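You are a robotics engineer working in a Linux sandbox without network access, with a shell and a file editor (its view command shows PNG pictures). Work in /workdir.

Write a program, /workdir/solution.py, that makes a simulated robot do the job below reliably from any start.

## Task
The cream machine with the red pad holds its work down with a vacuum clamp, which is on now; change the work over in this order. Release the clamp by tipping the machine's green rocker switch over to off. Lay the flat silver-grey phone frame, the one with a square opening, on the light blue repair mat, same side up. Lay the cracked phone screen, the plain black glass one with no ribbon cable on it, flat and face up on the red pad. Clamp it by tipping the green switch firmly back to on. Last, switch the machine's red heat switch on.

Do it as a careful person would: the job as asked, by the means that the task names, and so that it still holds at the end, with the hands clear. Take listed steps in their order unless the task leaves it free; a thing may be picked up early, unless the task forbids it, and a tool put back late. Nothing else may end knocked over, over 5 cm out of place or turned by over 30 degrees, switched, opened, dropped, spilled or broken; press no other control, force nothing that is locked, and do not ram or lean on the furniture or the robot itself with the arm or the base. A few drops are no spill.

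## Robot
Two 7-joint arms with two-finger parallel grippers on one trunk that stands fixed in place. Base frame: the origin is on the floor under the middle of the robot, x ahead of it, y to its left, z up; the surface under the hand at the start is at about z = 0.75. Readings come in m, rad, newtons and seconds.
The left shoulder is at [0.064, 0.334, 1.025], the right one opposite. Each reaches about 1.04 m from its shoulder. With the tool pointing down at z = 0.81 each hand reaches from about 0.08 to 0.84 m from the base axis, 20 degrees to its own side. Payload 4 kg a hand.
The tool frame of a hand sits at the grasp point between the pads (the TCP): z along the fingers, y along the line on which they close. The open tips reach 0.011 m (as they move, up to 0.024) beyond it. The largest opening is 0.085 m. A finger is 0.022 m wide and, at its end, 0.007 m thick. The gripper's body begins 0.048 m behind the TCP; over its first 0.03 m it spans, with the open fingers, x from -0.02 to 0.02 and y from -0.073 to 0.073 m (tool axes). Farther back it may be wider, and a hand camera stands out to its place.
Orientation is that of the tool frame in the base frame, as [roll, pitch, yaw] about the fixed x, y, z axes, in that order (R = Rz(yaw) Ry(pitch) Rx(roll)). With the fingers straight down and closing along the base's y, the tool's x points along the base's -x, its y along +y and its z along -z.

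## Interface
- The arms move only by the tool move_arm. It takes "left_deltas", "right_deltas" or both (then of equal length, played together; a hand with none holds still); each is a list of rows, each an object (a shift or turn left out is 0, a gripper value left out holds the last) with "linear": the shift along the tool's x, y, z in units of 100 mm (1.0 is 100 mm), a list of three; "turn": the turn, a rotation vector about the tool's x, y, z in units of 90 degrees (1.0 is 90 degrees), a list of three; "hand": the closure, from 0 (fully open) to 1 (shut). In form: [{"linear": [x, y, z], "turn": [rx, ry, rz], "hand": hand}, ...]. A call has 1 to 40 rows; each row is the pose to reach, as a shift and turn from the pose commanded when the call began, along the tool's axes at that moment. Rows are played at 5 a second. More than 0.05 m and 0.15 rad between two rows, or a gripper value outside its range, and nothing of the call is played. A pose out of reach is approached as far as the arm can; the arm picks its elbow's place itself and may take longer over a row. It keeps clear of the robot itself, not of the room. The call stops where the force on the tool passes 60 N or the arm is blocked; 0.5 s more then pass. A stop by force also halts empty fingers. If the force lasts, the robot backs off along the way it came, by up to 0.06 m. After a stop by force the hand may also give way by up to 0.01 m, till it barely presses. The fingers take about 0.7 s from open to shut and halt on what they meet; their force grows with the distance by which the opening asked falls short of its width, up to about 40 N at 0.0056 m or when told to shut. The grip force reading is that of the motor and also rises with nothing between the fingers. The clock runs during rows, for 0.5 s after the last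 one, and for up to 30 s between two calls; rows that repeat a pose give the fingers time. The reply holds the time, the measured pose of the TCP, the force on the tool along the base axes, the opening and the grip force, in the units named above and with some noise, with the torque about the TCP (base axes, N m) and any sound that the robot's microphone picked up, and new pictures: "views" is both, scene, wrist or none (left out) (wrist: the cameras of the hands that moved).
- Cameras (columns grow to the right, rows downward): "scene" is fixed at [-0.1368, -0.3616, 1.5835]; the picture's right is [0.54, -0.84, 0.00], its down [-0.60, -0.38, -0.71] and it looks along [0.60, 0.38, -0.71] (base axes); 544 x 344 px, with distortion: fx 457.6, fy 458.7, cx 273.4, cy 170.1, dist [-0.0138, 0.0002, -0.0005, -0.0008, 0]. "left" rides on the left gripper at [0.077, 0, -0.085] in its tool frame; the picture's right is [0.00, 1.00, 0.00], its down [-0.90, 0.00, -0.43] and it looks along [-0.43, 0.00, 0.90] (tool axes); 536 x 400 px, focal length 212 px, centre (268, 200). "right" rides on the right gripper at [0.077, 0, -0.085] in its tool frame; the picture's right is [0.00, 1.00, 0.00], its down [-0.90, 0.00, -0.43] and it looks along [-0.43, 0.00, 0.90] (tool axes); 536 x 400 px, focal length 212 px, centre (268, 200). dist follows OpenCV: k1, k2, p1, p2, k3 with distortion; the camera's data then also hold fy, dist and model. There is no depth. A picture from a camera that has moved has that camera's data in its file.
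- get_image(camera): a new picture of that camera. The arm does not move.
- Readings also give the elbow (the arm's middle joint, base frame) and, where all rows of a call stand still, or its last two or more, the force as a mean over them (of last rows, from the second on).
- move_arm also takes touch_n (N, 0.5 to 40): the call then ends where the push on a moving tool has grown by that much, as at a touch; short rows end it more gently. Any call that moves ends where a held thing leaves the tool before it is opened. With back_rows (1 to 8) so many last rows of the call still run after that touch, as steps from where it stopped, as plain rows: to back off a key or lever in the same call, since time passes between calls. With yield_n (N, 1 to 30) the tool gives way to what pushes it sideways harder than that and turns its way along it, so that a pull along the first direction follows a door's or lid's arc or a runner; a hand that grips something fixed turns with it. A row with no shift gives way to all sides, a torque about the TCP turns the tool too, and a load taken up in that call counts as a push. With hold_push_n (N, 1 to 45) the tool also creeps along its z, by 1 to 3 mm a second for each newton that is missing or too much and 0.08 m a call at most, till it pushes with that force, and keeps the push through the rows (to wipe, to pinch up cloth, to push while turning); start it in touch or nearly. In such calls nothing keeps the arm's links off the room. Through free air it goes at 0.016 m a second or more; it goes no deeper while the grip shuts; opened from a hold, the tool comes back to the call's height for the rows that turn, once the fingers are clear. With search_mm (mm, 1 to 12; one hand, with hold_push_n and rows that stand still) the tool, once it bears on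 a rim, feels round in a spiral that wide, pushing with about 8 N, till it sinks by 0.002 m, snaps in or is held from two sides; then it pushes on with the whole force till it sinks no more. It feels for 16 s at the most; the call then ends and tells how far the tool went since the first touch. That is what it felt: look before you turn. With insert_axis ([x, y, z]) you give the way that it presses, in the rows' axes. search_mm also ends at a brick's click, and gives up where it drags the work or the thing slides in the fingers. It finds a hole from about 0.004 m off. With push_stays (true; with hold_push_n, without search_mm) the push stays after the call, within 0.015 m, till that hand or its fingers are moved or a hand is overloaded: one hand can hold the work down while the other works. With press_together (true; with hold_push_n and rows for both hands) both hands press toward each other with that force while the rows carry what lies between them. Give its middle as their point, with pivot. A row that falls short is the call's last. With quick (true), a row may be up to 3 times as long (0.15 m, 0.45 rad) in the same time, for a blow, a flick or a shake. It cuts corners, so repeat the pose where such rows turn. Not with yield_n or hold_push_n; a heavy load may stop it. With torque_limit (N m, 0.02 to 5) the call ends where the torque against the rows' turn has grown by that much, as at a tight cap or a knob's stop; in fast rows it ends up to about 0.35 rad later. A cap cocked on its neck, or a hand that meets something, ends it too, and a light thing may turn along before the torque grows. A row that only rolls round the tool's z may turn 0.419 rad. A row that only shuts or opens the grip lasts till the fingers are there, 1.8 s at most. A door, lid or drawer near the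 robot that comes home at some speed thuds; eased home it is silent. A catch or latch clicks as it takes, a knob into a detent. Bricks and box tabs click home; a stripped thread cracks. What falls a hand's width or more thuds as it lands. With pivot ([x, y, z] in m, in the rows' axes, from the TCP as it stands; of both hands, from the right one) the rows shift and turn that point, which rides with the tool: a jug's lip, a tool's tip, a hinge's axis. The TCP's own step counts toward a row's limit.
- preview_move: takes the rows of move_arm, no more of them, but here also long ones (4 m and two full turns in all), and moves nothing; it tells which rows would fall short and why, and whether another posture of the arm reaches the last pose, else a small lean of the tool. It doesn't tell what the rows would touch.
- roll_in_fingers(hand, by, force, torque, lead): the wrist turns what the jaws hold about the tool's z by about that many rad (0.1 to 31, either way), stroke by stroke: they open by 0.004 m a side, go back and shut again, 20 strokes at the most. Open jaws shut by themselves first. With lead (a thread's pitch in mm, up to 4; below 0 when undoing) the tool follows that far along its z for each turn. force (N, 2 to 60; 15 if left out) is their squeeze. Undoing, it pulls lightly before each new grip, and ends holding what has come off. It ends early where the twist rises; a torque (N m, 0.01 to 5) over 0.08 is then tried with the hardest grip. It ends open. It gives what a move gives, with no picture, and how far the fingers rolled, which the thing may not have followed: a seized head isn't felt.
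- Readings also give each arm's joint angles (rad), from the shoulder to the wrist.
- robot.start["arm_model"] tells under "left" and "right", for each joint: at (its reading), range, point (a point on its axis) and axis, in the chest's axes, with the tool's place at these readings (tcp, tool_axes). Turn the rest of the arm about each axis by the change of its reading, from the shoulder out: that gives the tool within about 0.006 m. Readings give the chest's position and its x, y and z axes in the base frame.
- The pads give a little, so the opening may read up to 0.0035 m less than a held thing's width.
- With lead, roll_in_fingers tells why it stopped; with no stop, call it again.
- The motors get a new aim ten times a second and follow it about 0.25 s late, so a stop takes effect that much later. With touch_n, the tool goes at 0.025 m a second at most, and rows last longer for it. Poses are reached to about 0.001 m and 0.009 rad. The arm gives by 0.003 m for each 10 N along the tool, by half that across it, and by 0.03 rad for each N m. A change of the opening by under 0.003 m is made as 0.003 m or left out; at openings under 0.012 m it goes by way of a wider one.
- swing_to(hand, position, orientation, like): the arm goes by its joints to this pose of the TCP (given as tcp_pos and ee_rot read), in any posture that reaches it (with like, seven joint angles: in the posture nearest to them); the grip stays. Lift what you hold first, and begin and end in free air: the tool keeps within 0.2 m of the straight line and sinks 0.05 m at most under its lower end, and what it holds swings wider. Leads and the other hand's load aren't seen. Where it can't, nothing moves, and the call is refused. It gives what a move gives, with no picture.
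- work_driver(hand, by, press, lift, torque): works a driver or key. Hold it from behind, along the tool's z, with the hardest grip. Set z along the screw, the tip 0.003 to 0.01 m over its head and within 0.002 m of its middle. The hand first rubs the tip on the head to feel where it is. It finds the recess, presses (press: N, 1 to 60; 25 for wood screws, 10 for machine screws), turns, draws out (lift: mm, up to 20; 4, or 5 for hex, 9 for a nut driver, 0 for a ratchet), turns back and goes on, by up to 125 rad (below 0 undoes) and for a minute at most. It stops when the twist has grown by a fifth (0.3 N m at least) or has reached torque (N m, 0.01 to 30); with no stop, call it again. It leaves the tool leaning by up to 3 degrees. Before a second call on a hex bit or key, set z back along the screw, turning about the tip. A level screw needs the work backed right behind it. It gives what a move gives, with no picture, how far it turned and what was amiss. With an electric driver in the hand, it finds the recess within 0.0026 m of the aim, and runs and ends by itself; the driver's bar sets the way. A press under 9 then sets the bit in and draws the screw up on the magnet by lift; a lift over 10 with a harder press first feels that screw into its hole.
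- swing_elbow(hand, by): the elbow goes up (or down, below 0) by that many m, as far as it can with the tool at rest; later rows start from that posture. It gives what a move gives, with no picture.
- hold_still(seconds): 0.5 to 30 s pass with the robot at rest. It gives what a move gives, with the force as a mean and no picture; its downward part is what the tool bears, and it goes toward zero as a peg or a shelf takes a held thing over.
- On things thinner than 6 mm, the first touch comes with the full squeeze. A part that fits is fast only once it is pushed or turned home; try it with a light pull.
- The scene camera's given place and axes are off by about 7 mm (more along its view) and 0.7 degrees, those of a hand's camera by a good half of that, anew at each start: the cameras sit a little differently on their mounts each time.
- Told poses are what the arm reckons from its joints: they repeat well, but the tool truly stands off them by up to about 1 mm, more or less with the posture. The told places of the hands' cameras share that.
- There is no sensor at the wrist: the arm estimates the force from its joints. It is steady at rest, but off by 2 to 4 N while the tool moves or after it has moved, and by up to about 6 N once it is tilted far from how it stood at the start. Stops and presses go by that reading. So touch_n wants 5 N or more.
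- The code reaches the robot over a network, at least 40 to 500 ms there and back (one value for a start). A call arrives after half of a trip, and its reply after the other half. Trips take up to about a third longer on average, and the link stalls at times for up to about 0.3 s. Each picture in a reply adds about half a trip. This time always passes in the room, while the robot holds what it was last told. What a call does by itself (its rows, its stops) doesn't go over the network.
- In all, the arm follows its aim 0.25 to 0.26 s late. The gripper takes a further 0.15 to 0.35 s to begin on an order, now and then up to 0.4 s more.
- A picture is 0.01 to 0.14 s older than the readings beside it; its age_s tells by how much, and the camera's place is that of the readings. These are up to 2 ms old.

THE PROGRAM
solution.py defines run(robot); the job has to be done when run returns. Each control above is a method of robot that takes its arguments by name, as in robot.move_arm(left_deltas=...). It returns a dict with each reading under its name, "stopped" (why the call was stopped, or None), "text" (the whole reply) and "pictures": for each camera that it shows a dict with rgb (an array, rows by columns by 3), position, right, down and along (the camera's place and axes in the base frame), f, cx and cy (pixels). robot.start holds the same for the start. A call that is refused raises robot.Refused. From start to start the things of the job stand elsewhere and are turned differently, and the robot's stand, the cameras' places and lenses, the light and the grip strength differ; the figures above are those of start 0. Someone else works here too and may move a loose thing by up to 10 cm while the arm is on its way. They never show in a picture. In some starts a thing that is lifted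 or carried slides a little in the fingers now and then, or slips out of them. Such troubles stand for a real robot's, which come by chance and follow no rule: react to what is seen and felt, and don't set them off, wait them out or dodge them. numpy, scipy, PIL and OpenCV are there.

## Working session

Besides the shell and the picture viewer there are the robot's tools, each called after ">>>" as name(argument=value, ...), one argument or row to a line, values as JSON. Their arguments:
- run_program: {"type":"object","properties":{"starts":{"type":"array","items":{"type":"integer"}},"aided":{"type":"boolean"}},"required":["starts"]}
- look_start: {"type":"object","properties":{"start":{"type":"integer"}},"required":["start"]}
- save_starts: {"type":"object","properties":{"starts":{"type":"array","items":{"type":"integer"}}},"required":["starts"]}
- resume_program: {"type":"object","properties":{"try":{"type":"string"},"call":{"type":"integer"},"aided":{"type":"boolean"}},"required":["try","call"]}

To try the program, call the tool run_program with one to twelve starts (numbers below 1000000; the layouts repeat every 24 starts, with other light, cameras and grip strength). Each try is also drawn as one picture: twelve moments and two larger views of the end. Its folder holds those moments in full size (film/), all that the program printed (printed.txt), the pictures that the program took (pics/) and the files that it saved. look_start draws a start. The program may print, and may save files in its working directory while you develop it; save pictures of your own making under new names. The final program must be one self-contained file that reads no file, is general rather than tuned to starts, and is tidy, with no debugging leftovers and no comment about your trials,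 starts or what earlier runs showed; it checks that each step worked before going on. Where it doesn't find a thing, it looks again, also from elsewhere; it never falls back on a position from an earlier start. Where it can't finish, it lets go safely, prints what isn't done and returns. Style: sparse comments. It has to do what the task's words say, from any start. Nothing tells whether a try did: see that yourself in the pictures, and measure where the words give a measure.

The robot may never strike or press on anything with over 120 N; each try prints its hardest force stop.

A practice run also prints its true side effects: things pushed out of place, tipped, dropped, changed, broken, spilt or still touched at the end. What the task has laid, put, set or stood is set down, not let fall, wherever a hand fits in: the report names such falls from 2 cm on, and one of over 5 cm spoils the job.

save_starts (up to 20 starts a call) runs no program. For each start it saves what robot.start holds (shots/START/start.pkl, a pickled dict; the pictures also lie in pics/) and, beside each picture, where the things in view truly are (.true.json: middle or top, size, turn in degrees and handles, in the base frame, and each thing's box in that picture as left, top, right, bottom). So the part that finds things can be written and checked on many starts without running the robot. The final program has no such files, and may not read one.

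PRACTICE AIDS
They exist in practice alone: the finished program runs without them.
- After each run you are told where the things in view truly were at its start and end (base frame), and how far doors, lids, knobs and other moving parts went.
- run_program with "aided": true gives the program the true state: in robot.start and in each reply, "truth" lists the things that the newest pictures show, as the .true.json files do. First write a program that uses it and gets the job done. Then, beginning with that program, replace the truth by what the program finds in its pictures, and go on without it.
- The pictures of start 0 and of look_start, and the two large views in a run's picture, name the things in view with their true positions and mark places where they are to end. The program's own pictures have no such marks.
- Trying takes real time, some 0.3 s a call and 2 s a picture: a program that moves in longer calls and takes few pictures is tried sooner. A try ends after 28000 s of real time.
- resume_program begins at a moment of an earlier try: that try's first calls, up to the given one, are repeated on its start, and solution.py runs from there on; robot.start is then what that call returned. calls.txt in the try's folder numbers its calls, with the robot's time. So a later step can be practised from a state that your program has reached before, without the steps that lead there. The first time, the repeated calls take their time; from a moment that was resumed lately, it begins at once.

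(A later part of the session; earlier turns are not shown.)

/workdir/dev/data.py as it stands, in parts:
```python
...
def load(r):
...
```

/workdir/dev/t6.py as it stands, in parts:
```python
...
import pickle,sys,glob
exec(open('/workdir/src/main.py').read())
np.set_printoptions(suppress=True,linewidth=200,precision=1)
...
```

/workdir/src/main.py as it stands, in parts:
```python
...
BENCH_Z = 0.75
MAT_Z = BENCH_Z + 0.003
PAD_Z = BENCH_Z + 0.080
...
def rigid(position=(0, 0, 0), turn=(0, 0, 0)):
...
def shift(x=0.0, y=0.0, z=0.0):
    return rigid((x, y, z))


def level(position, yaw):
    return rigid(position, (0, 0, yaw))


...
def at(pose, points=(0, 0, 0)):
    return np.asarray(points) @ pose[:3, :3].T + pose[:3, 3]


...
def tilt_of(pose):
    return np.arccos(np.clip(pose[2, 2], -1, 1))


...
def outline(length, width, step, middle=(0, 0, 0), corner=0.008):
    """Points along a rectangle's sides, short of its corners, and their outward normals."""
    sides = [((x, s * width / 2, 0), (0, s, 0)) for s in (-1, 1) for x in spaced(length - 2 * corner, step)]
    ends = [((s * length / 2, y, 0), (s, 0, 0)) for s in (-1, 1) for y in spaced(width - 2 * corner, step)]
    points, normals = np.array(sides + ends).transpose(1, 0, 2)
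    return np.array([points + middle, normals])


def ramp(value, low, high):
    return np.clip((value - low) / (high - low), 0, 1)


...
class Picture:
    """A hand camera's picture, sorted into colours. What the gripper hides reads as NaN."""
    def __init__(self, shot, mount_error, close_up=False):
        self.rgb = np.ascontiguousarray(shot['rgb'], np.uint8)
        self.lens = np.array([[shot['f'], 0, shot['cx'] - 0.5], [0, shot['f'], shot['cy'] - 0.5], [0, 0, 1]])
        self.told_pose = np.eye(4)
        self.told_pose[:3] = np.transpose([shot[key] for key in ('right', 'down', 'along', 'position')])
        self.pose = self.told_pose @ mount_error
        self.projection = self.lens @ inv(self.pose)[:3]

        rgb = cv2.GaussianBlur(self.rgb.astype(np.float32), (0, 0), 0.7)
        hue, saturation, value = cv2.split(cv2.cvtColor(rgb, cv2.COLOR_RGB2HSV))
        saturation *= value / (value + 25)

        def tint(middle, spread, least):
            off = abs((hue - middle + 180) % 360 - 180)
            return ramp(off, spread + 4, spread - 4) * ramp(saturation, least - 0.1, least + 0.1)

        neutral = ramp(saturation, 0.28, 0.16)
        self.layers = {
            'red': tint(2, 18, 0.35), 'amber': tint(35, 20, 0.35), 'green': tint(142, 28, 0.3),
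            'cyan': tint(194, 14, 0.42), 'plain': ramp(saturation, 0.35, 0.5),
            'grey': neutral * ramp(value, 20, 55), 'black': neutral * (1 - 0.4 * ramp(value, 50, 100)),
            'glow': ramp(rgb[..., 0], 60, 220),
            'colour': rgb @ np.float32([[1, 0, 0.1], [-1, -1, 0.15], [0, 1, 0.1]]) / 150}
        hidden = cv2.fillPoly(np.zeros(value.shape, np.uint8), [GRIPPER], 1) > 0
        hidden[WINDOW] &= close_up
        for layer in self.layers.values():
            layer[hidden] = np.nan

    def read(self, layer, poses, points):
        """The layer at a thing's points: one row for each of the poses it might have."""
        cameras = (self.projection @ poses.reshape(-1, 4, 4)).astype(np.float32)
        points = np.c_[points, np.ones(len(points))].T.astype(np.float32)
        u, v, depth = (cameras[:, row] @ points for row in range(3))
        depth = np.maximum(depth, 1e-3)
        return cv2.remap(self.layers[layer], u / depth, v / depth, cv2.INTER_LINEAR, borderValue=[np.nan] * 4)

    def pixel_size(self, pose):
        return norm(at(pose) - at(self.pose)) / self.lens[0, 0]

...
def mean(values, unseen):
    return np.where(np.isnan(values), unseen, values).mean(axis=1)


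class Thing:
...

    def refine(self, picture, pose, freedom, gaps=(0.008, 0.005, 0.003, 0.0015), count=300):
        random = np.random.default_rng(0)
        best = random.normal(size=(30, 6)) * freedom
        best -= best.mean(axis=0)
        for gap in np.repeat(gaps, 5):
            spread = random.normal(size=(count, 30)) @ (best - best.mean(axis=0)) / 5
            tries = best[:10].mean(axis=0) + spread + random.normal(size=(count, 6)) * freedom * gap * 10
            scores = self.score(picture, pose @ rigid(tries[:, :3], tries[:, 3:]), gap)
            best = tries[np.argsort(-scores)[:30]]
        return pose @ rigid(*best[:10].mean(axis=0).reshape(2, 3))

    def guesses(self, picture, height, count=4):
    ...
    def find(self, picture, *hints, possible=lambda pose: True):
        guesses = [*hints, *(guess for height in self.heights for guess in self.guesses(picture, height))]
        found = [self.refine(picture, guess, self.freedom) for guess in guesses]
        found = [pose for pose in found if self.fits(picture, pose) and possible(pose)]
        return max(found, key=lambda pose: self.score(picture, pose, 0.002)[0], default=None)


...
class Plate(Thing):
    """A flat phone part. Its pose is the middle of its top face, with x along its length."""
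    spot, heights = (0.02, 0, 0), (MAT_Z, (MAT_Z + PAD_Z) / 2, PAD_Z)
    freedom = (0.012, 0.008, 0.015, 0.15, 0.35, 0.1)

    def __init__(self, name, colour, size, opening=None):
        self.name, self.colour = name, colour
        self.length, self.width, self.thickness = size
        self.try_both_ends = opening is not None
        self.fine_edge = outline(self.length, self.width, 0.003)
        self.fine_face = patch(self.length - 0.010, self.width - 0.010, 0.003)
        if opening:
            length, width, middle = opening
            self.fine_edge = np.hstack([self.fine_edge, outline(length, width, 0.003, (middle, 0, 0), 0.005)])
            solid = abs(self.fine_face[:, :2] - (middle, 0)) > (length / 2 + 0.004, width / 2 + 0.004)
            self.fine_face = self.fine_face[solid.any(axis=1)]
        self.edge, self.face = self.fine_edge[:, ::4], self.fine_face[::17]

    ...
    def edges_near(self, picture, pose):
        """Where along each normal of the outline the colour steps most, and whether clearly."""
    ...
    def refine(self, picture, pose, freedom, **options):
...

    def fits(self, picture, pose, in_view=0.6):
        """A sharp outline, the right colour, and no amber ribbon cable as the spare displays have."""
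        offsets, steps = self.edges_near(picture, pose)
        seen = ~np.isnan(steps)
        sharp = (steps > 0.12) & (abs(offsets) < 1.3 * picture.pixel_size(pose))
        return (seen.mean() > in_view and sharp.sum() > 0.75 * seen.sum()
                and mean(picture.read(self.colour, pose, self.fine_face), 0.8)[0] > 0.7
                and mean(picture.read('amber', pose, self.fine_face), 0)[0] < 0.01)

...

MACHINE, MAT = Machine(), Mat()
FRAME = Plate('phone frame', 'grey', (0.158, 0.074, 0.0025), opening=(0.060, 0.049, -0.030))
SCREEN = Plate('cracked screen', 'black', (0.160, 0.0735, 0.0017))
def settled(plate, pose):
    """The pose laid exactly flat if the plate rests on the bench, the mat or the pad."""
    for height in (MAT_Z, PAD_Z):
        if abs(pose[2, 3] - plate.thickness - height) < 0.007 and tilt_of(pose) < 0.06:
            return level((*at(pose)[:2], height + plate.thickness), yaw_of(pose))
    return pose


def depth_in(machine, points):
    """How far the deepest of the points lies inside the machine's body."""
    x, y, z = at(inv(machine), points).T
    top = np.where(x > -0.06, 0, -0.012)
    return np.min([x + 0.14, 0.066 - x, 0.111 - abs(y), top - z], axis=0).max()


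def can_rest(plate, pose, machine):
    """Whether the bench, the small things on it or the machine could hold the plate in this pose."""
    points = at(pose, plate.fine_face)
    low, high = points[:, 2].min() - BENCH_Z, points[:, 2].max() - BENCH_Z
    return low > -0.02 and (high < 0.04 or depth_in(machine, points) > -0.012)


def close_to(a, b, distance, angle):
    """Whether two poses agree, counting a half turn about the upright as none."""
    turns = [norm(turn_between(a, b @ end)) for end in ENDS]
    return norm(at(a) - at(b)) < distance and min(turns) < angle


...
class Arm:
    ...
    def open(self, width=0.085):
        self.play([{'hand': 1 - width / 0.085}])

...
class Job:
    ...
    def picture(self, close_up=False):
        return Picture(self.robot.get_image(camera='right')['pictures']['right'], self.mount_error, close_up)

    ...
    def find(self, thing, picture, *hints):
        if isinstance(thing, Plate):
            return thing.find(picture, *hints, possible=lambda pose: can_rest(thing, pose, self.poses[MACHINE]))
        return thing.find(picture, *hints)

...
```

View /workdir/dev/v.png

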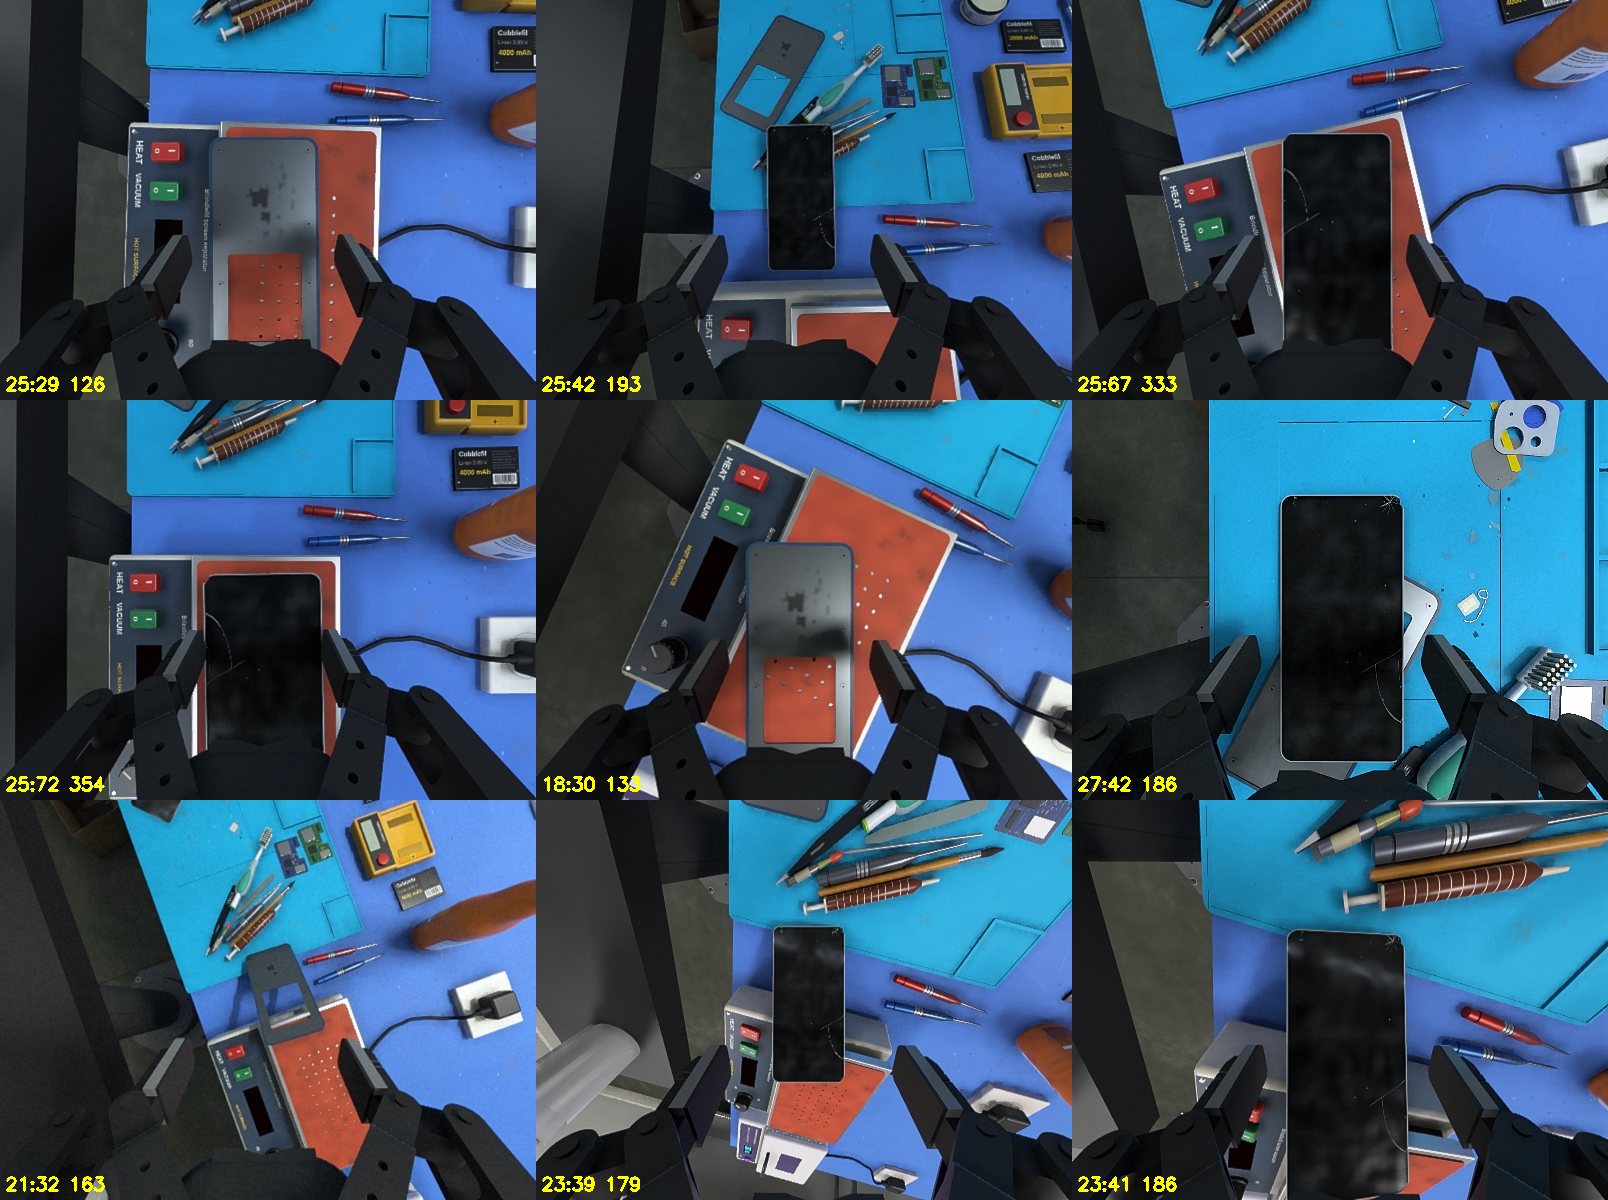

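```bash
cd /workdir && awk '$1>=222 && $1<=328' runs/023_start25/out.txt | grep -v refit | cut -c1-150; cat > dev/ds.py <<'EOF'
import pickle,glob,sys,numpy as np
sys.path.insert(0,'/workdir/src')
NAMES={'phone frame':'phone midframe','cracked screen':'cracked phone screen'}
def entries(pat=('021','022','023')):
    for d in sorted(d for p in pat for d in glob.glob(f'/workdir/runs/{p}*')):
        L=pickle.load(open(d+'/log.pkl','rb'))
        for i,e in enumerate(L):
            e['err']=L[-1]['err']; e['id']='%d:%s:%d'%(int(d.split('/')[-1][:3]),d.split('start')[1],i)
            e['T']={t['name']:t for t in e['truth'] or []}
            yield e
EOF
python - <<'EOF'
import sys; sys.path.insert(0,'dev')
from ds import *
from main import *
np.set_printoptions(suppress=True,precision=2,linewidth=200)
R={FRAME:[],SCREEN:[]}
for e in entries():
    p=None
    for pl in R:
        t=e['T'].get(NAMES[pl.name])
        if not t or (t['tilt']>2 and t['tilt']<30): continue
        p=p or Picture(e['pic'],e['err'])
        if 'hsv' not in p.layers:
            h=cv2.cvtColor(cv2.GaussianBlur(p.rgb.astype(np.float32),(0,0),.7),cv2.COLOR_RGB2HSV); h[...,1]*=h[...,2]/(h[...,2]+25); h[np.isnan(p.layers['red'])]=np.nan; p.layers['hsv']=h
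        T=level(t['centre'],np.radians(t['yaw']))@rigid(turn=(0,np.sign(t['yaw'])*np.radians(t['tilt']),0))
        v=p.read('hsv',T,pl.fine_face)[0]; ok=~np.isnan(v[:,0])
        if ok.mean()<.6 or norm(at(p.pose)[:2]-at(T)[:2])>.2 or int(e['id'].split(':')[2])<7: continue
        R[pl].append((e['id'],t['tilt'],*np.percentile(v[ok],50,axis=0),*np.percentile(v[ok],90,axis=0)[1:],np.percentile(v[ok,2],10)))
for pl,r in R.items():
    a=np.array([x[1:] for x in r])
    for nm,m in (('flat',a[:,0]<3),('tilted',a[:,0]>3)):
        print(pl.name,nm,m.sum(),'hue50 sat50 val50 sat90 val90 val10'); print(np.percentile(a[m,1:],[0,5,50,95,100],axis=0))
    print([r[i][0] for i in np.argsort(-a[:,3])[:5]],[r[i][0] for i in np.argsort(-a[:,2])[:5]])
EOF
```

```text
 222.8 located #48 cracked screen [ 0.4   -0.064  0.762] y-270.9 t9.5 TRUE [0.401, -0.063, 0.763] -91.0 9
 222.8 grip [-0.003  0.     0.017] y0.0 t154.5 goal [ 0.447 -0.256  0.832] y-89.6 t0.0
 242.2 lower None
 244.6 pick True 0.0729 19.3 [0.239, 1.07, -0.988, 1.665, -2.136, -1.299, -0.033]
 255.4   stop 4 the held thing left the tool; the commanded pose is now the [ 0.43  -0.186  0.865] [-2.2, 0.3, 0.2] w 0.0639
 255.4 carry False 0.0639
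 264.9 located #54 cracked screen [ 0.427 -0.176  0.83 ] y-169.0 t0.7 TRUE [0.429, -0.176, 0.831] 11.0 0
 264.9 grip [-0.003  0.     0.017] y0.0 t154.5 goal [ 0.447 -0.256  0.832] y-89.6 t0.0
 277.2   stop 11 the force [ 0.43  -0.175  0.845] [-2.8, -0.6, 2.4] w 0.0851
 277.2 lower -3.6
 279.9 pick True 0.0725 17.0 [-0.028, 0.466, -0.682, 2.368, -1.454, -0.447, 1.194]
 283.3   stop 5 the held thing left the tool; the commanded pose is now the [ 0.436 -0.204  0.872] [-1.7, -0.7, -0.8] w 0.0649
 283.3 carry False 0.0649
 288.8 located #59 cracked screen [ 0.436 -0.201  0.829] y-326.3 t1.8 TRUE [0.437, -0.201, 0.831] 34.0 0
 288.8 grip [ 0.003 -0.     0.017] y-180.0 t154.5 goal [ 0.447 -0.256  0.832] y-269.6 t0.0
 300.4   stop 10 the force [ 0.438 -0.199  0.845] [-1.5, -0.8, 0.6] w 0.0851
 300.4 lower -3.5
 303.4 pick True 0.0725 14.4 [-0.475, 0.552, -0.916, 2.353, -1.513, -0.291, 1.899]
 310.7 lower None
 310.7 carry True 0.0725
 325.2 swing [-0.565, 0.131, -0.356, 1.716, -0.396, 1.414, 1.866]
 327.0 located #65 cracked screen [ 0.438 -0.241  0.831] y-283.0 t1.4 TRUE [0.44, -0.24, 0.831] 77.0 0
 327.0 grip [ 0.003 -0.     0.017] y-180.0 t154.5 goal [ 0.447 -0.256  0.832] y-269.6 t0.0
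phone frame flat 220 hue50 sat50 val50 sat90 val90 val10
[[ 78.54   0.01  26.68   0.02  73.5   12.94]
 [182.82   0.03  75.05   0.04  97.61  43.4 ]
 [202.92   0.08 103.07   0.09 141.34  85.  ]
 [216.38   0.15 152.62   0.16 236.2  114.14]
 [221.41   0.15 208.69   0.22 254.52 150.57]]
phone frame tilted 40 hue50 sat50 val50 sat90 val90 val10
[[195.23   0.07  63.98   0.08  68.38  59.02]
 [196.49   0.07  69.6    0.08  75.68  65.83]
 [202.54   0.15  81.38   0.21  88.67  76.24]
 [207.71   0.41  94.85   0.54 116.96  89.43]
 [207.91   0.45 109.49   0.58 137.76  97.18]]
['23:22:9', '23:22:7', '23:21:9', '21:16:8', '23:22:8'] ['22:13:47', '22:13:48', '22:13:36', '22:13:37', '23:21:50']
cracked screen flat 485 hue50 sat50 val50 sat90 val90 val10
[[119.28   0.01  13.14   0.02  18.49   4.01]
 [186.13   0.03  14.85   0.05  20.96   5.08]
 [203.83   0.08  21.53   0.09  28.95  15.8 ]
 [215.04   0.12  30.6    0.15  50.7   23.18]
 [219.92   0.14  40.53   0.23 100.86  28.52]]
cracked screen tilted 7 hue50 sat50 val50 sat90 val90 val10
[[203.49   0.04  19.15   0.05  25.41  13.15]
 [206.33   0.04  19.47   0.05  28.78  13.16]
 [213.46   0.04  24.51   0.07  38.8   17.  ]
 [215.52   0.05  32.39   0.11  45.97  27.43]
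 [215.69   0.05  34.45   0.12  47.4   30.82]]
['23:15:33', '23:15:43', '23:23:38', '23:29:57', '21:9:33'] ['23:22:41', '23:22:42', '23:22:17', '23:22:46', '23:22:45']
```

```bash
cd /workdir && python - <<'EOF'
s=open('src/main.py').read()
def rep(a,b,n=1):
    global s
    assert s.count(a)==n,(a,s.count(a))
    s=s.replace(a,b)
rep('''                eye, edge = at(back, eyes), at(back, edges)
                hits = eye + (edge - eye) * eye[:, 2:] / (eye - edge)[:, 2:]
                return np.r_[np.sum((hits - points) * normals, axis=1) * 1000, 0.1 * change]
''','''                aside = np.cross(at(back, eyes) - points, np.cross(normals, (0, 0, 1)))
                misses = np.sum((at(back, edges) - points) * aside, axis=1) / norm(aside, axis=1)
                return np.r_[1000 * misses, 0.1 * change]
''')
rep('''    def refine(self, picture, pose, freedom, gaps=(0.008, 0.005, 0.003, 0.0015), count=300):
        random = np.random.default_rng(0)
        best = random.normal(size=(30, 6)) * freedom
        best -= best.mean(axis=0)
        for gap in np.repeat(gaps, 5):
            spread = random.normal(size=(count, 30)) @ (best - best.mean(axis=0)) / 5
            tries = best[:10].mean(axis=0) + spread + random.normal(size=(count, 6)) * freedom * gap * 10
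''','''    def refine(self, picture, pose, freedom):
        """A random search that closes in on its best tries."""
        random, limit = np.random.default_rng(0), np.multiply(freedom, 4)
        best = random.normal(size=(30, 6)) * freedom
        best -= best.mean(axis=0)
        for gap in np.repeat((0.008, 0.005, 0.003, 0.0015), 5):
            spread = random.normal(size=(300, 30)) @ (best - best.mean(axis=0)) / 5
            jitter = random.normal(size=(300, 6)) * freedom * gap * 10
            tries = np.clip(best[:10].mean(axis=0) + spread + jitter, -limit, limit)
''')
open('src/main.py','w').write(s)
EOF
time python dev/t9.py 021,022,023 2>&1 | tail -3 && python dev/t9r.py
```

```text
133
== phone frame 33 accepted 1 miss [('21:9:10', 0, np.float64(0.32)), ('22:13:31', 40, np.float64(0.29)), ('22:13:32', 40, np.float64(0.31)), ('22:13:37', 40, np.float64(0.36)), ('22:14:32', 36, np.float64(0.23)), ('22:14:33', 36, np.float64(0.23)), ('23:21:11', 0, np.float64(0.35)), ('23:21:34', 36, np.float64(0.32)), ('23:21:39', 36, np.float64(0.35)), ('23:27:39', 0, np.float64(0.32))] false accepted 1
 T 23:21:12 0 0.34 seen 0.93 sharp 0.63/0.63 col 1.00 amb 0.000 sc 0.52 False
 T 21:10:10 0 0.30 seen 1.00 sharp 0.64/0.62 col 1.00 amb 0.000 sc 0.52 False
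 T 21:10:32 0 0.26 seen 1.00 sharp 0.65/0.65 col 1.00 amb 0.000 sc 0.53 False
 T 21:10:9 0 0.29 seen 1.00 sharp 0.65/0.64 col 1.00 amb 0.000 sc 0.54 False
 T 22:11:36 34 0.31 seen 1.00 sharp 0.66/0.55 col 0.99 amb 0.000 sc 0.46 False
 T 23:25:30 0 0.24 seen 1.00 sharp 0.66/0.52 col 1.00 amb 0.000 sc 0.56 False
 F 23:21:54 [ 0.42 -0.52  0.75] 14 seen 0.89 sharp 0.76/0.72 col 0.91 amb 0.000 sc 0.46 True
 F 23:21:39 [ 0.4  -0.29  0.78] 9 seen 1.00 sharp 0.69/0.56 col 0.87 amb 0.000 sc 0.30 False
 F 23:21:54 [ 0.42 -0.52  0.75] 1 seen 0.90 sharp 0.68/0.64 col 0.91 amb 0.000 sc 0.45 False
 F 23:20:41 [ 0.73 -0.29  0.77] 7 seen 0.61 sharp 0.68/0.56 col 0.84 amb 0.000 sc 0.35 False
 F 23:20:41 [ 0.73 -0.29  0.77] 8 seen 0.61 sharp 0.68/0.58 col 0.84 amb 0.000 sc 0.34 False
 F 21:10:10 [ 0.29 -0.26  0.8 ] 25 seen 0.63 sharp 0.67/0.52 col 0.96 amb 0.000 sc 0.33 False
 F 21:10:10 [ 0.29 -0.26  0.8 ] 24 seen 0.64 sharp 0.66/0.54 col 0.96 amb 0.000 sc 0.33 False
[[-1.64 -2.04 -3.94 -1.93]
 [-0.96  0.54 -2.3   2.57]
 [ 1.75  2.24  1.04  9.19]]
== cracked screen 35 accepted 35 miss [('21:9:14', 0, np.float64(0.39)), ('22:11:14', 0, np.float64(0.4)), ('22:11:40', 0, np.float64(0.41)), ('22:13:43', 1, np.float64(0.36)), ('23:21:40', 1, np.float64(0.39)), ('23:29:14', 0, np.float64(0.4))] false accepted 62
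 T 23:23:40 36 0.22 seen 1.00 sharp 0.91/0.91 col 0.98 amb 0.000 sc 0.84 True
 T 22:12:23 0 0.22 seen 1.00 sharp 0.92/0.92 col 1.00 amb 0.000 sc 0.92 True
 T 22:14:46 4 0.23 seen 1.00 sharp 0.92/0.92 col 1.00 amb 0.000 sc 0.84 True
 T 23:20:17 0 0.23 seen 1.00 sharp 0.93/0.93 col 1.00 amb 0.000 sc 0.91 True
 T 23:22:23 0 0.23 seen 1.00 sharp 0.93/0.93 col 0.99 amb 0.000 sc 0.90 True
 T 23:20:18 0 0.23 seen 1.00 sharp 0.94/0.94 col 1.00 amb 0.000 sc 0.92 True
 F 22:11:12 [ 0.32 -0.4   0.83] 86 seen 0.92 sharp 0.89/0.57 col 0.94 amb 0.000 sc 0.40 True
 F 21:16:10 [ 0.28 -0.42  0.81] 19 seen 0.72 sharp 0.86/0.52 col 0.93 amb 0.000 sc 0.44 True
 F 23:20:12 [ 0.2  -0.38  0.75] 18 seen 1.00 sharp 0.86/0.54 col 1.00 amb 0.000 sc 0.35 True
 F 23:25:12 [ 0.2  -0.38  0.76] 18 seen 1.00 sharp 0.86/0.59 col 1.00 amb 0.000 sc 0.36 True
 F 21:16:10 [ 0.28 -0.42  0.81] 32 seen 0.72 sharp 0.84/0.52 col 0.93 amb 0.000 sc 0.44 True
 F 23:18:27 [ 0.34 -0.03  0.83] 33 seen 0.76 sharp 0.84/0.48 col 0.89 amb 0.000 sc 0.36 True
 F 23:6:9 [ 0.28 -0.04  0.81] 9 seen 0.85 sharp 0.84/0.44 col 0.85 amb 0.000 sc 0.34 True
[[-2.47 -2.03 -7.39 -2.26]
 [ 0.29 -0.25 -3.56  3.49]
 [ 2.11  1.45 -0.56  8.45]]
real	2m19.499s
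user	4m34.249s
sys	0m0.695s
```

```bash
cd /workdir && python - <<'EOF'
s=open('src/main.py').read()
def rep(a,b,n=1):
    global s
    assert s.count(a)==n,(a,s.count(a))
    s=s.replace(a,b)
rep('''            self.fine_edge = np.hstack([self.fine_edge, outline(length, width, 0.003, (middle, 0, 0), 0.005)])
''','''            points, normals = outline(length, width, 0.003, (middle, 0, 0), 0.005)
            self.fine_edge = np.hstack([self.fine_edge, (points, -normals)])
''')
rep("sharp = (steps > 0.05)","sharp = (steps > 0.1)")
open('src/main.py','w').write(s)
EOF
cat > dev/t10.py <<'EOF'
# edge offsets at the true flat pose: size bias per side
import sys; sys.path.insert(0,'/workdir/dev')
from ds import *
from main import *
np.set_printoptions(suppress=True,precision=2,linewidth=200)
R={}
for e in entries():
    for pl in (FRAME,SCREEN):
        t=e['T'].get(NAMES[pl.name])
        if not t or t['tilt']>0 or int(e['id'].split(':')[2])<7 or norm((at(e['pose'])-t['centre'])[:2])>.05: continue
        h=at(e['pose'])[2]-t['centre'][2]
        if h<.024 or h>.14: continue
        p=Picture(e['pic'],e['err'],h<.05)
        T=level(np.add(t['centre'],(0,0,pl.thickness/2)),np.radians(t['yaw']))
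        for lay in ('tone','colour'):
            if lay=='colour': p.layers['tone']=p.layers['colour']
            T=pl.polish([p],T,np.array([.004,.004,0,0,0,.04]))
            o,s=pl.edges_near(p,T); P,N=pl.fine_edge; outer=(abs(P[:,0])>.075)|(abs(P[:,1])>.035)
            g=[outer&(N[:,1]!=0),outer&(N[:,0]!=0),~outer&(N[:,1]!=0),~outer&(N[:,0]>0),~outer&(N[:,0]<0)]
            R.setdefault((pl.name,lay,'pad' if t['centre'][2]>.8 else 'mat',bool(h<.05)),[]).append([np.median(o[m&(s>.1)])*1e3 if (m&(s>.1)).any() else 0 for m in g])
for k in sorted(R): print(k,len(R[k]),np.median(R[k],axis=0),np.std(R[k],axis=0))
EOF
python dev/t10.py
```

```text
('cracked screen', 'colour', 'mat', False) 97 [-0.82 -0.77  0.    0.    0.  ] [0.47 0.68 0.   0.   0.  ]
('cracked screen', 'colour', 'mat', True) 40 [-0.21 -0.01  0.    0.    0.  ] [0.29 0.01 0.   0.   0.  ]
('cracked screen', 'colour', 'pad', False) 36 [-0.28 -0.35  0.    0.    0.  ] [0.16 0.34 0.   0.   0.  ]
('cracked screen', 'colour', 'pad', True) 4 [0.03 0.   0.   0.   0.  ] [0.2  0.02 0.   0.   0.  ]
('cracked screen', 'tone', 'mat', False) 97 [-1.12 -0.93  0.    0.    0.  ] [0.43 0.7  0.   0.   0.  ]
('cracked screen', 'tone', 'mat', True) 40 [-0.39 -0.02  0.    0.    0.  ] [0.27 0.01 0.   0.   0.  ]
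('cracked screen', 'tone', 'pad', False) 36 [-0.54 -0.47  0.    0.    0.  ] [0.18 0.42 0.   0.   0.  ]
('cracked screen', 'tone', 'pad', True) 4 [-0.33  0.01  0.    0.    0.  ] [0.17 0.03 0.   0.   0.  ]
('phone frame', 'colour', 'mat', False) 24 [-0.69 -0.93 -0.25  0.14  0.37] [0.28 0.4  0.2  0.28 0.26]
('phone frame', 'colour', 'mat', True) 3 [-0.22 -0.    0.12 -0.02  0.  ] [0.11 0.04 0.06 0.48 0.  ]
('phone frame', 'colour', 'pad', False) 61 [-0.16 -0.67 -0.16  0.47  0.23] [0.21 0.39 0.17 0.53 0.27]
('phone frame', 'colour', 'pad', True) 25 [-0.31  0.02  0.    0.    0.  ] [0.34 0.06 0.09 0.08 0.  ]
('phone frame', 'tone', 'mat', False) 24 [-0.68 -0.95 -0.24  0.13  0.37] [0.28 0.37 0.18 0.26 0.25]
('phone frame', 'tone', 'mat', True) 3 [-0.22 -0.    0.12 -0.03  0.  ] [0.11 0.04 0.06 0.33 0.  ]
('phone frame', 'tone', 'pad', False) 61 [-0.15 -0.68 -0.17  0.47  0.24] [0.2  0.39 0.17 0.53 0.28]
('phone frame', 'tone', 'pad', True) 25 [-0.31  0.02  0.    0.    0.  ] [0.32 0.05 0.09 0.08 0.  ]
```

```bash
cd /workdir && python - <<'EOF'
s=open('src/main.py').read()
def rep(a,b,n=1):
    global s
    assert s.count(a)==n,(a,s.count(a))
    s=s.replace(a,b)
def between(a,b,new):
    global s
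    i=s.index(a); j=s.index(b,i)
    s=s[:i]+new+s[j:]
between("    def polish(","    def refine(self, picture, pose, freedom):\n        return self.polish",'''    def polish(self, pictures, pose, freedom):
        """Fits the outline to the edges in all of the pictures, allowing for blur that shifts them all alike."""
        def moved(change):
            return rigid(*(change[:6] * freedom).reshape(2, 3))

        def sights(picture):
            points, normals = self.fine_edge
            offsets, steps = self.edges_near(picture, pose)
            eyes = np.broadcast_to(at(inv(pose) @ picture.pose), points.shape)
            return np.array([points, normals, eyes, points + offsets[:, None] * normals])[:, steps > 0.08]

        def misfit(change, points, normals, eyes, edges):
            back = inv(moved(change))
            aside = np.cross(at(back, eyes) - points, np.cross(normals, (0, 0, 1)))
            misses = np.sum((at(back, edges) - points) * aside, axis=1) / norm(aside, axis=1)
            return np.r_[1000 * misses + change[6], 0.3 * change]

        for _ in range(3):
            seen = tuple(np.hstack([sights(picture) for picture in pictures]))
            pose = pose @ moved(least_squares(misfit, np.zeros(7), args=seen, loss='cauchy', f_scale=0.4).x)
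        return pose

''')
open('src/main.py','w').write(s)
EOF
sed -i 's/def sh(c,th=.05)/def sh(c,th=.1)/; s/sh(c),sh(c,.1)/sh(c,.05),sh(c,.1)/' dev/t9r.py
time python dev/t9.py 021,022,023 2>&1 | tail -3 && python dev/t9r.py | sed 's/np.float64//g'
```

```text
133
== phone frame 37 accepted 32 miss [('22:13:31', 40, (0.29)), ('22:13:32', 40, (0.31)), ('22:13:37', 40, (0.36)), ('23:21:34', 36, (0.32)), ('23:21:39', 36, (0.35)), ('23:27:39', 0, (0.32))] false accepted 4
 T 22:13:34 40 0.23 seen 1.00 sharp 0.83/0.59 col 1.00 amb 0.000 sc 0.63 False
 T 23:21:33 36 0.23 seen 1.00 sharp 0.83/0.69 col 1.00 amb 0.000 sc 0.68 False
 T 22:11:35 34 0.23 seen 1.00 sharp 0.84/0.72 col 1.00 amb 0.000 sc 0.66 False
 T 23:25:30 0 0.24 seen 1.00 sharp 0.92/0.72 col 1.00 amb 0.000 sc 0.81 False
 T 22:11:49 34 0.23 seen 1.00 sharp 0.86/0.73 col 1.00 amb 0.000 sc 0.65 False
 T 22:14:32 36 0.23 seen 1.00 sharp 0.81/0.79 col 1.00 amb 0.000 sc 0.72 True
 F 23:15:8 [ 0.43 -0.28  0.83] 3 seen 0.75 sharp 0.78/0.78 col 0.86 amb 0.000 sc 0.55 True
 F 23:15:8 [ 0.43 -0.28  0.83] 3 seen 0.75 sharp 0.78/0.78 col 0.86 amb 0.000 sc 0.55 True
 F 23:21:54 [ 0.42 -0.52  0.76] 22 seen 0.86 sharp 0.79/0.75 col 0.90 amb 0.000 sc 0.47 True
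 F 23:21:54 [ 0.42 -0.52  0.76] 22 seen 0.86 sharp 0.78/0.75 col 0.90 amb 0.000 sc 0.47 True
 F 22:11:36 [ 0.36 -0.18  0.82] 22 seen 0.68 sharp 0.76/0.74 col 0.80 amb 0.000 sc 0.33 False
 F 22:13:32 [ 0.42 -0.24  0.81] 31 seen 0.66 sharp 0.71/0.71 col 0.83 amb 0.000 sc 0.36 False
 F 22:11:47 [ 0.39 -0.12  0.83] 36 seen 0.72 sharp 0.76/0.70 col 0.87 amb 0.000 sc 0.44 False
[[-2.06 -1.65 -2.71 -2.05]
 [-0.91  0.76 -1.39  1.17]
 [ 1.61  2.05  0.4   8.72]]
== cracked screen 40 accepted 34 miss [('23:29:14', 0, (0.4))] false accepted 10
 T 22:13:43 1 0.36 seen 1.00 sharp 0.00/0.00 col 0.93 amb 0.000 sc 0.01 False
 T 22:13:54 1 0.27 seen 1.00 sharp 0.06/0.06 col 0.98 amb 0.000 sc 0.13 False
 T 23:23:40 36 0.22 seen 1.00 sharp 0.11/0.11 col 0.98 amb 0.000 sc 0.66 False
 T 23:25:43 9 0.23 seen 1.00 sharp 0.49/0.49 col 1.00 amb 0.000 sc 0.65 False
 T 23:25:48 9 0.23 seen 1.00 sharp 0.50/0.49 col 1.00 amb 0.000 sc 0.65 False
 T 22:12:23 0 0.22 seen 1.00 sharp 0.64/0.64 col 0.99 amb 0.000 sc 0.55 False
 F 23:25:12 [ 0.28 -0.22  0.82] 17 seen 0.73 sharp 0.83/0.83 col 0.95 amb 0.000 sc 0.42 True
 F 23:25:25 [0.26 0.18 0.75] 11 seen 0.83 sharp 0.82/0.82 col 0.84 amb 0.000 sc 0.39 True
 F 21:8:12 [ 0.27 -0.22  0.81] 20 seen 0.70 sharp 0.82/0.81 col 0.91 amb 0.000 sc 0.36 True
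 F 23:23:28 [ 0.3  -0.04  0.84] 26 seen 0.68 sharp 0.82/0.81 col 0.83 amb 0.000 sc 0.37 True
 F 21:8:12 [ 0.29 -0.23  0.82] 11 seen 0.70 sharp 0.82/0.80 col 0.91 amb 0.000 sc 0.38 True
 F 23:25:30 [0.25 0.   0.75] 19 seen 0.70 sharp 0.78/0.78 col 0.85 amb 0.000 sc 0.36 True
 F 22:13:51 [ 0.2  -0.38  0.75] 7 seen 0.64 sharp 0.78/0.78 col 1.00 amb 0.000 sc 0.41 True
[[-1.47 -8.22 -6.8  -2.11]
 [ 0.2  -0.44 -0.65  0.72]
 [ 4.26  2.85  3.99  2.07]]
real	2m49.939s
user	5m34.786s
sys	0m0.664s
```

```bash
cd /workdir && python - <<'EOF'
s=open('src/main.py').read()
def rep(a,b,n=1):
    global s
    assert s.count(a)==n,(a,s.count(a))
    s=s.replace(a,b)
def between(a,b,new):
    global s
    i=s.index(a); j=s.index(b,i)
    s=s[:i]+new+s[j:]
rep("1000 * misses + change[6], 0.3 * change]","1000 * misses + 0.5 + 0.5 * np.tanh(change[6]), 0.3 * change]")
rep("'grey': ramp(saturation, 0.42, 0.22) * ramp(value, 20, 55),","'grey': ramp(np.ptp(rgb, axis=2), 85, 45) * ramp(value, 20, 55),")
between("    def fits(self, picture, pose, in_view=0.6):","MACHINE, MAT = ",'''    def outlined(self, picture, pose, in_view):
        offsets, steps = self.edges_near(picture, pose)
        seen = ~np.isnan(steps)
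        sharp = (steps > 0.05) & (abs(offsets + 0.0005) < max(1.3 * picture.pixel_size(pose), 0.0013))
        return seen.mean() > in_view and sharp.sum() > 0.75 * seen.sum()

    def fits(self, picture, pose):
        """The right colour, a sharp outline, and no amber ribbon cable as the spare displays have."""
        return (super().fits(picture, pose) and self.outlined(picture, pose, 0.85)
                and mean(picture.read('amber', pose, self.fine_face), 0)[0] < 0.01)

    def follow(self, picture, pose):
        """The pose measured anew in a close-up, which shows only one end; None if it isn't there."""
        pose = self.refine(picture, pose, (0.003, 0.003, 0.001, 0, 0, 0.03))
        return pose if self.outlined(picture, pose, 0.2) else None


''')
between("def can_rest(","def close_to(",'''def can_rest(plate, pose, machine):
    """Whether the bench, the small things on it or the machine could hold the plate in this pose."""
    points = at(pose, plate.fine_face)
    low, high = points[:, 2].min() - BENCH_Z, points[:, 2].max() - BENCH_Z
    if low > 0.025:
        return abs(depth_in(machine, [at(pose)])) < 0.015
    return low > -0.012 and (high < 0.04 or abs(depth_in(machine, points)) < 0.015)


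''')
rep("    spot, heights = (0.02, 0, 0), (MAT_Z, (MAT_Z + PAD_Z) / 2, PAD_Z)","    spot, heights, enough = (0.02, 0, 0), (MAT_Z, (MAT_Z + PAD_Z) / 2, PAD_Z), 0.55")
open('src/main.py','w').write(s)
EOF
sed -i "s/off=o\/p.pixel_size(f)/off=(o+.0005)\/p.pixel_size(f)/; s/pl.score(p,f,.002)/pl.score(p,f,.003)/" dev/t9.py; sed -i "s/.mean()>.6\]/.mean()>.85]/; s/key=lambda x:-sh(x\[1\])-x\[1\]\['fits'\])\[:7\]/key=lambda x:-x[1]['sc']-sh(x[1])-x[1]['fits'])[:5]/; s/\[:6\]/[:4]/" dev/t9r.py
time python dev/t9.py 021,022,023 2>&1 | tail -3 && python dev/t9r.py | sed 's/np.float64//g'
cat > dev/t11.py <<'EOF'
# close-ups and two-view fits
import sys; sys.path.insert(0,'/workdir/dev')
from ds import *
from main import *
np.set_printoptions(suppress=True,precision=1,linewidth=200)
prev=None; n=0; bad=[]; errs=[]; fooled=[]
for e in entries(sys.argv[1].split(',')):
    for pl in (FRAME,SCREEN):
        t=e['T'].get(NAMES[pl.name])
        if t and prev and int(e['id'].split(':')[2])>7 and .024<norm(at(e['pose'])-t['centre'])<.05 and norm(at(prev['pose'])-t['centre'])>.08:
            P=Picture(prev['pic'],prev['err']); g=pl.find(P,possible=lambda f:norm(at(f)-t['centre'])<.012)
            if g is None: print('no prior',e['id']); continue
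            g=settled(pl,g); p=Picture(e['pic'],e['err'],True); f=pl.follow(p,g); n+=1
            if f is None: bad.append(e['id'])
            else: errs.append((at(f)-t['centre'])*1e3)
            for d in (shift(0,.02),shift(.03,0),rigid((.01,-.008,0),(0,0,.1))):
                f=pl.follow(p,g@d)
                if f is not None and not close_to(f,g,.006,.05): fooled.append((e['id'],at(inv(g)@f)*1e3))
    prev=e
print(n,'rejected',bad); print(np.percentile(errs,[0,5,50,95,100],axis=0)); print('fooled',len(fooled),fooled[:12])
EOF
time python dev/t11.py 022,023
```

```text
133
== phone frame 39 accepted 39 miss [('22:13:32', 40, (0.31)), ('22:13:37', 40, (0.36)), ('23:21:39', 36, (0.35)), ('23:27:39', 0, (0.32))] false accepted 0
 T 22:13:34 40 0.23 seen 1.00 sharp 0.81/0.57 col 1.00 amb 0.000 sc 0.68 True
 T 22:11:49 34 0.23 seen 1.00 sharp 0.80/0.67 col 1.00 amb 0.000 sc 0.69 True
 T 23:21:33 36 0.23 seen 1.00 sharp 0.81/0.67 col 1.00 amb 0.000 sc 0.73 True
 T 22:11:35 34 0.23 seen 1.00 sharp 0.84/0.71 col 1.00 amb 0.000 sc 0.70 True
 F 23:6:11 [ 0.36 -0.46  0.76] 21 seen 1.00 sharp 0.71/0.70 col 0.99 amb 0.000 sc 0.64 False
 F 23:22:11 [ 0.41 -0.48  0.77] 31 seen 1.00 sharp 0.73/0.70 col 0.99 amb 0.000 sc 0.64 False
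 F 23:18:11 [ 0.41 -0.48  0.77] 30 seen 1.00 sharp 0.72/0.69 col 0.99 amb 0.000 sc 0.64 False
 F 21:16:10 [ 0.36 -0.52  0.76] 22 seen 1.00 sharp 0.71/0.70 col 0.98 amb 0.000 sc 0.61 False
 F 21:16:10 [ 0.36 -0.52  0.76] 22 seen 1.00 sharp 0.71/0.70 col 0.98 amb 0.000 sc 0.61 False
[[-2.11 -1.66 -2.14 -1.72]
 [-0.78  0.83 -0.85  0.71]
 [ 1.61  2.07  1.33  2.15]]
== cracked screen 40 accepted 35 miss [('22:13:43', 1, (0.36))] false accepted 0
 T 22:13:54 1 0.27 seen 1.00 sharp 0.97/0.97 col 1.00 amb 0.000 sc 0.55 False
 T 23:22:35 0 0.23 seen 1.00 sharp 0.98/0.98 col 0.99 amb 0.000 sc 0.52 False
 T 23:22:36 0 0.23 seen 1.00 sharp 0.98/0.98 col 0.99 amb 0.000 sc 0.55 False
 T 23:29:14 0 0.40 seen 1.00 sharp 0.99/0.99 col 0.99 amb 0.000 sc 0.50 False
 F 23:25:48 [0.26 0.14 0.76] 2 seen 0.86 sharp 0.83/0.73 col 0.92 amb 0.000 sc 0.45 False
 F 21:9:10 [ 0.25 -0.29  0.82] 44 seen 1.00 sharp 0.71/0.71 col 1.00 amb 0.000 sc 0.44 False
 F 23:6:43 [0.26 0.25 0.77] 22 seen 1.00 sharp 0.80/0.68 col 0.88 amb 0.000 sc 0.41 False
 F 23:25:12 [ 0.2  -0.38  0.76] 17 seen 1.00 sharp 0.86/0.59 col 1.00 amb 0.000 sc 0.44 False
 F 23:25:43 [0.27 0.11 0.77] 5 seen 0.91 sharp 0.78/0.60 col 0.91 amb 0.000 sc 0.41 False
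[[-1.57 -2.29 -3.44 -2.1 ]
 [ 0.2  -0.22 -0.52  0.72]
 [ 1.62  1.75  2.4   2.05]]
no prior 22:13:19
no prior 23:18:35
no prior 23:18:36
no prior 23:22:37
no prior 23:25:34
no prior 23:25:35
no prior 23:27:42
66 rejected ['23:18:33', '23:25:32']
[[-2.6 -2.1 -4.2]
 [-2.  -1.5 -1.4]
 [-0.1 -0.2  0.4]
 [ 1.5  1.2  2. ]
 [ 2.   1.6  2.4]]
fooled 0 []
real	2m50.017s
user	5m33.844s
sys	0m0.722s

real	1m38.702s
user	1m38.496s
sys	0m0.304s
```

```bash
cd /workdir && python - <<'EOF'
s=open('src/main.py').read()
def rep(a,b,n=1):
    global s
    assert s.count(a)==n,(a,s.count(a))
    s=s.replace(a,b)
rep("        saturation *= value / (value + 25)\n","        chroma = saturation * value\n")
rep("ramp(saturation, least - 0.1, least + 0.1)","ramp(chroma / (value + 25), least - 0.1, least + 0.1)")
rep("ramp(np.ptp(rgb, axis=2), 85, 45)","ramp(chroma, 85, 45)")
rep("ramp(saturation, 0.32, 0.18) * (1 - 0.7 * ramp(value, 40, 100))","ramp(chroma, 85, 35) * (1 - 0.7 * ramp(rgb.min(axis=2), 35, 90))")
open('src/main.py','w').write(s)
EOF
cat >> dev/t9r.py <<'EOF'
    pl=FRAME if nm==FRAME.name else SCREEN
    P,N=pl.fine_edge; outer=(abs(P[:,0])>.075)|(abs(P[:,1])>.035)
    G=[o&(N[:,k]==v) for o in (outer,~outer) for k in (1,0) for v in (-1,1) if o.any()]
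    def sides(c): return np.array([((c['steps']>.05)&(abs(c['off'])<1.3))[g].mean() for g in G])
    print(' true worst side',np.sort([sides(c).min() for r,c in tp])[:8],' false',np.sort([sides(c).min() for r,c in fp if c['sc']>.45 and sh(c,.05)>.65])[::-1][:8])
EOF
time python dev/t9.py 021,022,023 2>&1 | tail -3 && python dev/t9r.py | sed 's/np.float64//g';  python dev/t11.py 022,023
```

```text
133
== phone frame 39 accepted 39 miss [('22:13:32', 40, (0.31)), ('22:13:37', 40, (0.36)), ('23:21:39', 36, (0.35)), ('23:27:39', 0, (0.32))] false accepted 0
 T 22:13:34 40 0.23 seen 1.00 sharp 0.81/0.57 col 1.00 amb 0.000 sc 0.68 True
 T 22:11:49 34 0.23 seen 1.00 sharp 0.80/0.67 col 1.00 amb 0.000 sc 0.69 True
 T 23:21:33 36 0.23 seen 1.00 sharp 0.81/0.67 col 1.00 amb 0.000 sc 0.73 True
 T 22:11:35 34 0.23 seen 1.00 sharp 0.84/0.71 col 1.00 amb 0.000 sc 0.70 True
 F 23:6:11 [ 0.36 -0.46  0.76] 21 seen 1.00 sharp 0.71/0.70 col 0.99 amb 0.000 sc 0.64 False
 F 23:22:11 [ 0.41 -0.48  0.77] 31 seen 1.00 sharp 0.73/0.70 col 0.99 amb 0.000 sc 0.64 False
 F 23:18:11 [ 0.41 -0.48  0.77] 30 seen 1.00 sharp 0.72/0.69 col 0.99 amb 0.000 sc 0.64 False
 F 21:16:10 [ 0.36 -0.52  0.76] 22 seen 1.00 sharp 0.71/0.70 col 0.98 amb 0.000 sc 0.61 False
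 F 21:16:10 [ 0.36 -0.52  0.76] 22 seen 1.00 sharp 0.71/0.70 col 0.98 amb 0.000 sc 0.61 False
[[-2.11 -1.66 -2.14 -1.72]
 [-0.78  0.83 -0.85  0.71]
 [ 1.61  2.08  1.33  2.15]]
 true worst side [0.   0.   0.   0.   0.   0.07 0.14 0.14]  false [0.5  0.5  0.5  0.45 0.45 0.45 0.45 0.  ]
== cracked screen 41 accepted 41 miss [] false accepted 0
 T 22:14:46 4 0.23 seen 1.00 sharp 0.92/0.92 col 1.00 amb 0.000 sc 0.85 True
 T 23:23:42 36 0.22 seen 1.00 sharp 0.93/0.93 col 0.97 amb 0.000 sc 0.82 True
 T 23:23:43 36 0.22 seen 1.00 sharp 0.99/0.99 col 0.98 amb 0.000 sc 0.84 True
 T 23:25:43 9 0.23 seen 1.00 sharp 0.99/0.99 col 1.00 amb 0.000 sc 0.85 True
 F 22:11:51 [ 0.35 -0.24  0.76] 26 seen 0.87 sharp 0.78/0.77 col 0.94 amb 0.000 sc 0.54 False
 F 22:11:8 [ 0.35 -0.18  0.81] 2 seen 0.91 sharp 0.91/0.88 col 0.84 amb 0.002 sc 0.40 False
 F 22:11:51 [ 0.36 -0.22  0.83] 22 seen 0.86 sharp 0.78/0.77 col 0.88 amb 0.002 sc 0.46 False
 F 23:20:45 [ 0.35 -0.29  0.76] 26 seen 0.86 sharp 0.79/0.77 col 0.84 amb 0.000 sc 0.43 False
 F 21:8:10 [ 0.25 -0.29  0.81] 45 seen 1.00 sharp 0.71/0.68 col 1.00 amb 0.000 sc 0.41 False
[[-1.58 -1.94 -3.27 -3.  ]
 [ 0.15 -0.06 -0.65  0.42]
 [ 1.76  1.88  2.68  1.29]]
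 true worst side [0.8  0.82 0.95 0.95 0.95 0.95 0.96 0.96]  false [0.4  0.35 0.   0.   0.  ]
no prior 23:18:35
no prior 23:18:36
no prior 23:25:34
no prior 23:25:35
no prior 23:27:42
68 rejected ['23:18:33', '23:25:32', '23:29:35']
[[-2.6 -2.1 -4.3]
 [-2.  -1.5 -1.5]
 [-0.1 -0.2  0.2]
 [ 1.5  1.2  1.9]
 [ 2.1  1.6  2.4]]
fooled 1 [('23:25:44', array([-3.2,  2.8,  8.9]))]
real	2m53.112s
user	5m41.042s
sys	0m0.743s
```

```bash
cd /workdir && cat > dev/t12.py <<'EOF'
import sys; sys.path.insert(0,'/workdir/dev')
from ds import *
from main import *
from t9 import feats
np.set_printoptions(suppress=True,precision=3,linewidth=200)
for a in sys.argv[2:]:
    r,s,k=a.split(':'); L=pickle.load(open(f'/workdir/runs/{int(r):03d}_start{s}/log.pkl','rb')); e=L[int(k)]
    pl=FRAME if sys.argv[1]=='f' else SCREEN
    p=Picture(e['pic'],L[-1]['err']); t=next(t for t in e['truth'] if t['name']==NAMES[pl.name]); print(a,t['centre'],t['yaw'],t['tilt'])
    for h in pl.heights:
        for g in pl.guesses(p,h):
            if norm(at(g)-t['centre'])>.07: continue
            f=pl.refine(p,g,pl.freedom); c=feats(pl,p,f)
            print('  ',at(g),at(f),'%.0f'%np.degrees(tilt_of(f)),'sharp %.2f amb %.3f sc %.2f'%(((c['steps']>.05)&(abs(c['off'])<1.3)).mean(),c['amb'],c['sc']),c['fits'])
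EOF
python dev/t12.py s 23:27:40 23:27:41
```

```text
23:27:40 [0.429, 0.188, 0.756] -90.0 0
   [0.431 0.189 0.753] [0.429 0.187 0.755] 3 sharp 1.00 amb 0.000 sc 0.92 True
   [0.431 0.149 0.753] [0.429 0.187 0.755] 3 sharp 1.00 amb 0.000 sc 0.92 True
   [0.431 0.179 0.791] [0.429 0.187 0.755] 3 sharp 1.00 amb 0.000 sc 0.92 True
23:27:41 [0.429, 0.188, 0.756] -90.0 0
   [0.431 0.189 0.753] [0.429 0.187 0.755] 2 sharp 1.00 amb 0.000 sc 0.92 True
   [0.431 0.149 0.753] [0.429 0.187 0.755] 2 sharp 1.00 amb 0.000 sc 0.91 True
   [0.431 0.179 0.791] [0.429 0.187 0.755] 2 sharp 1.00 amb 0.000 sc 0.92 True
```

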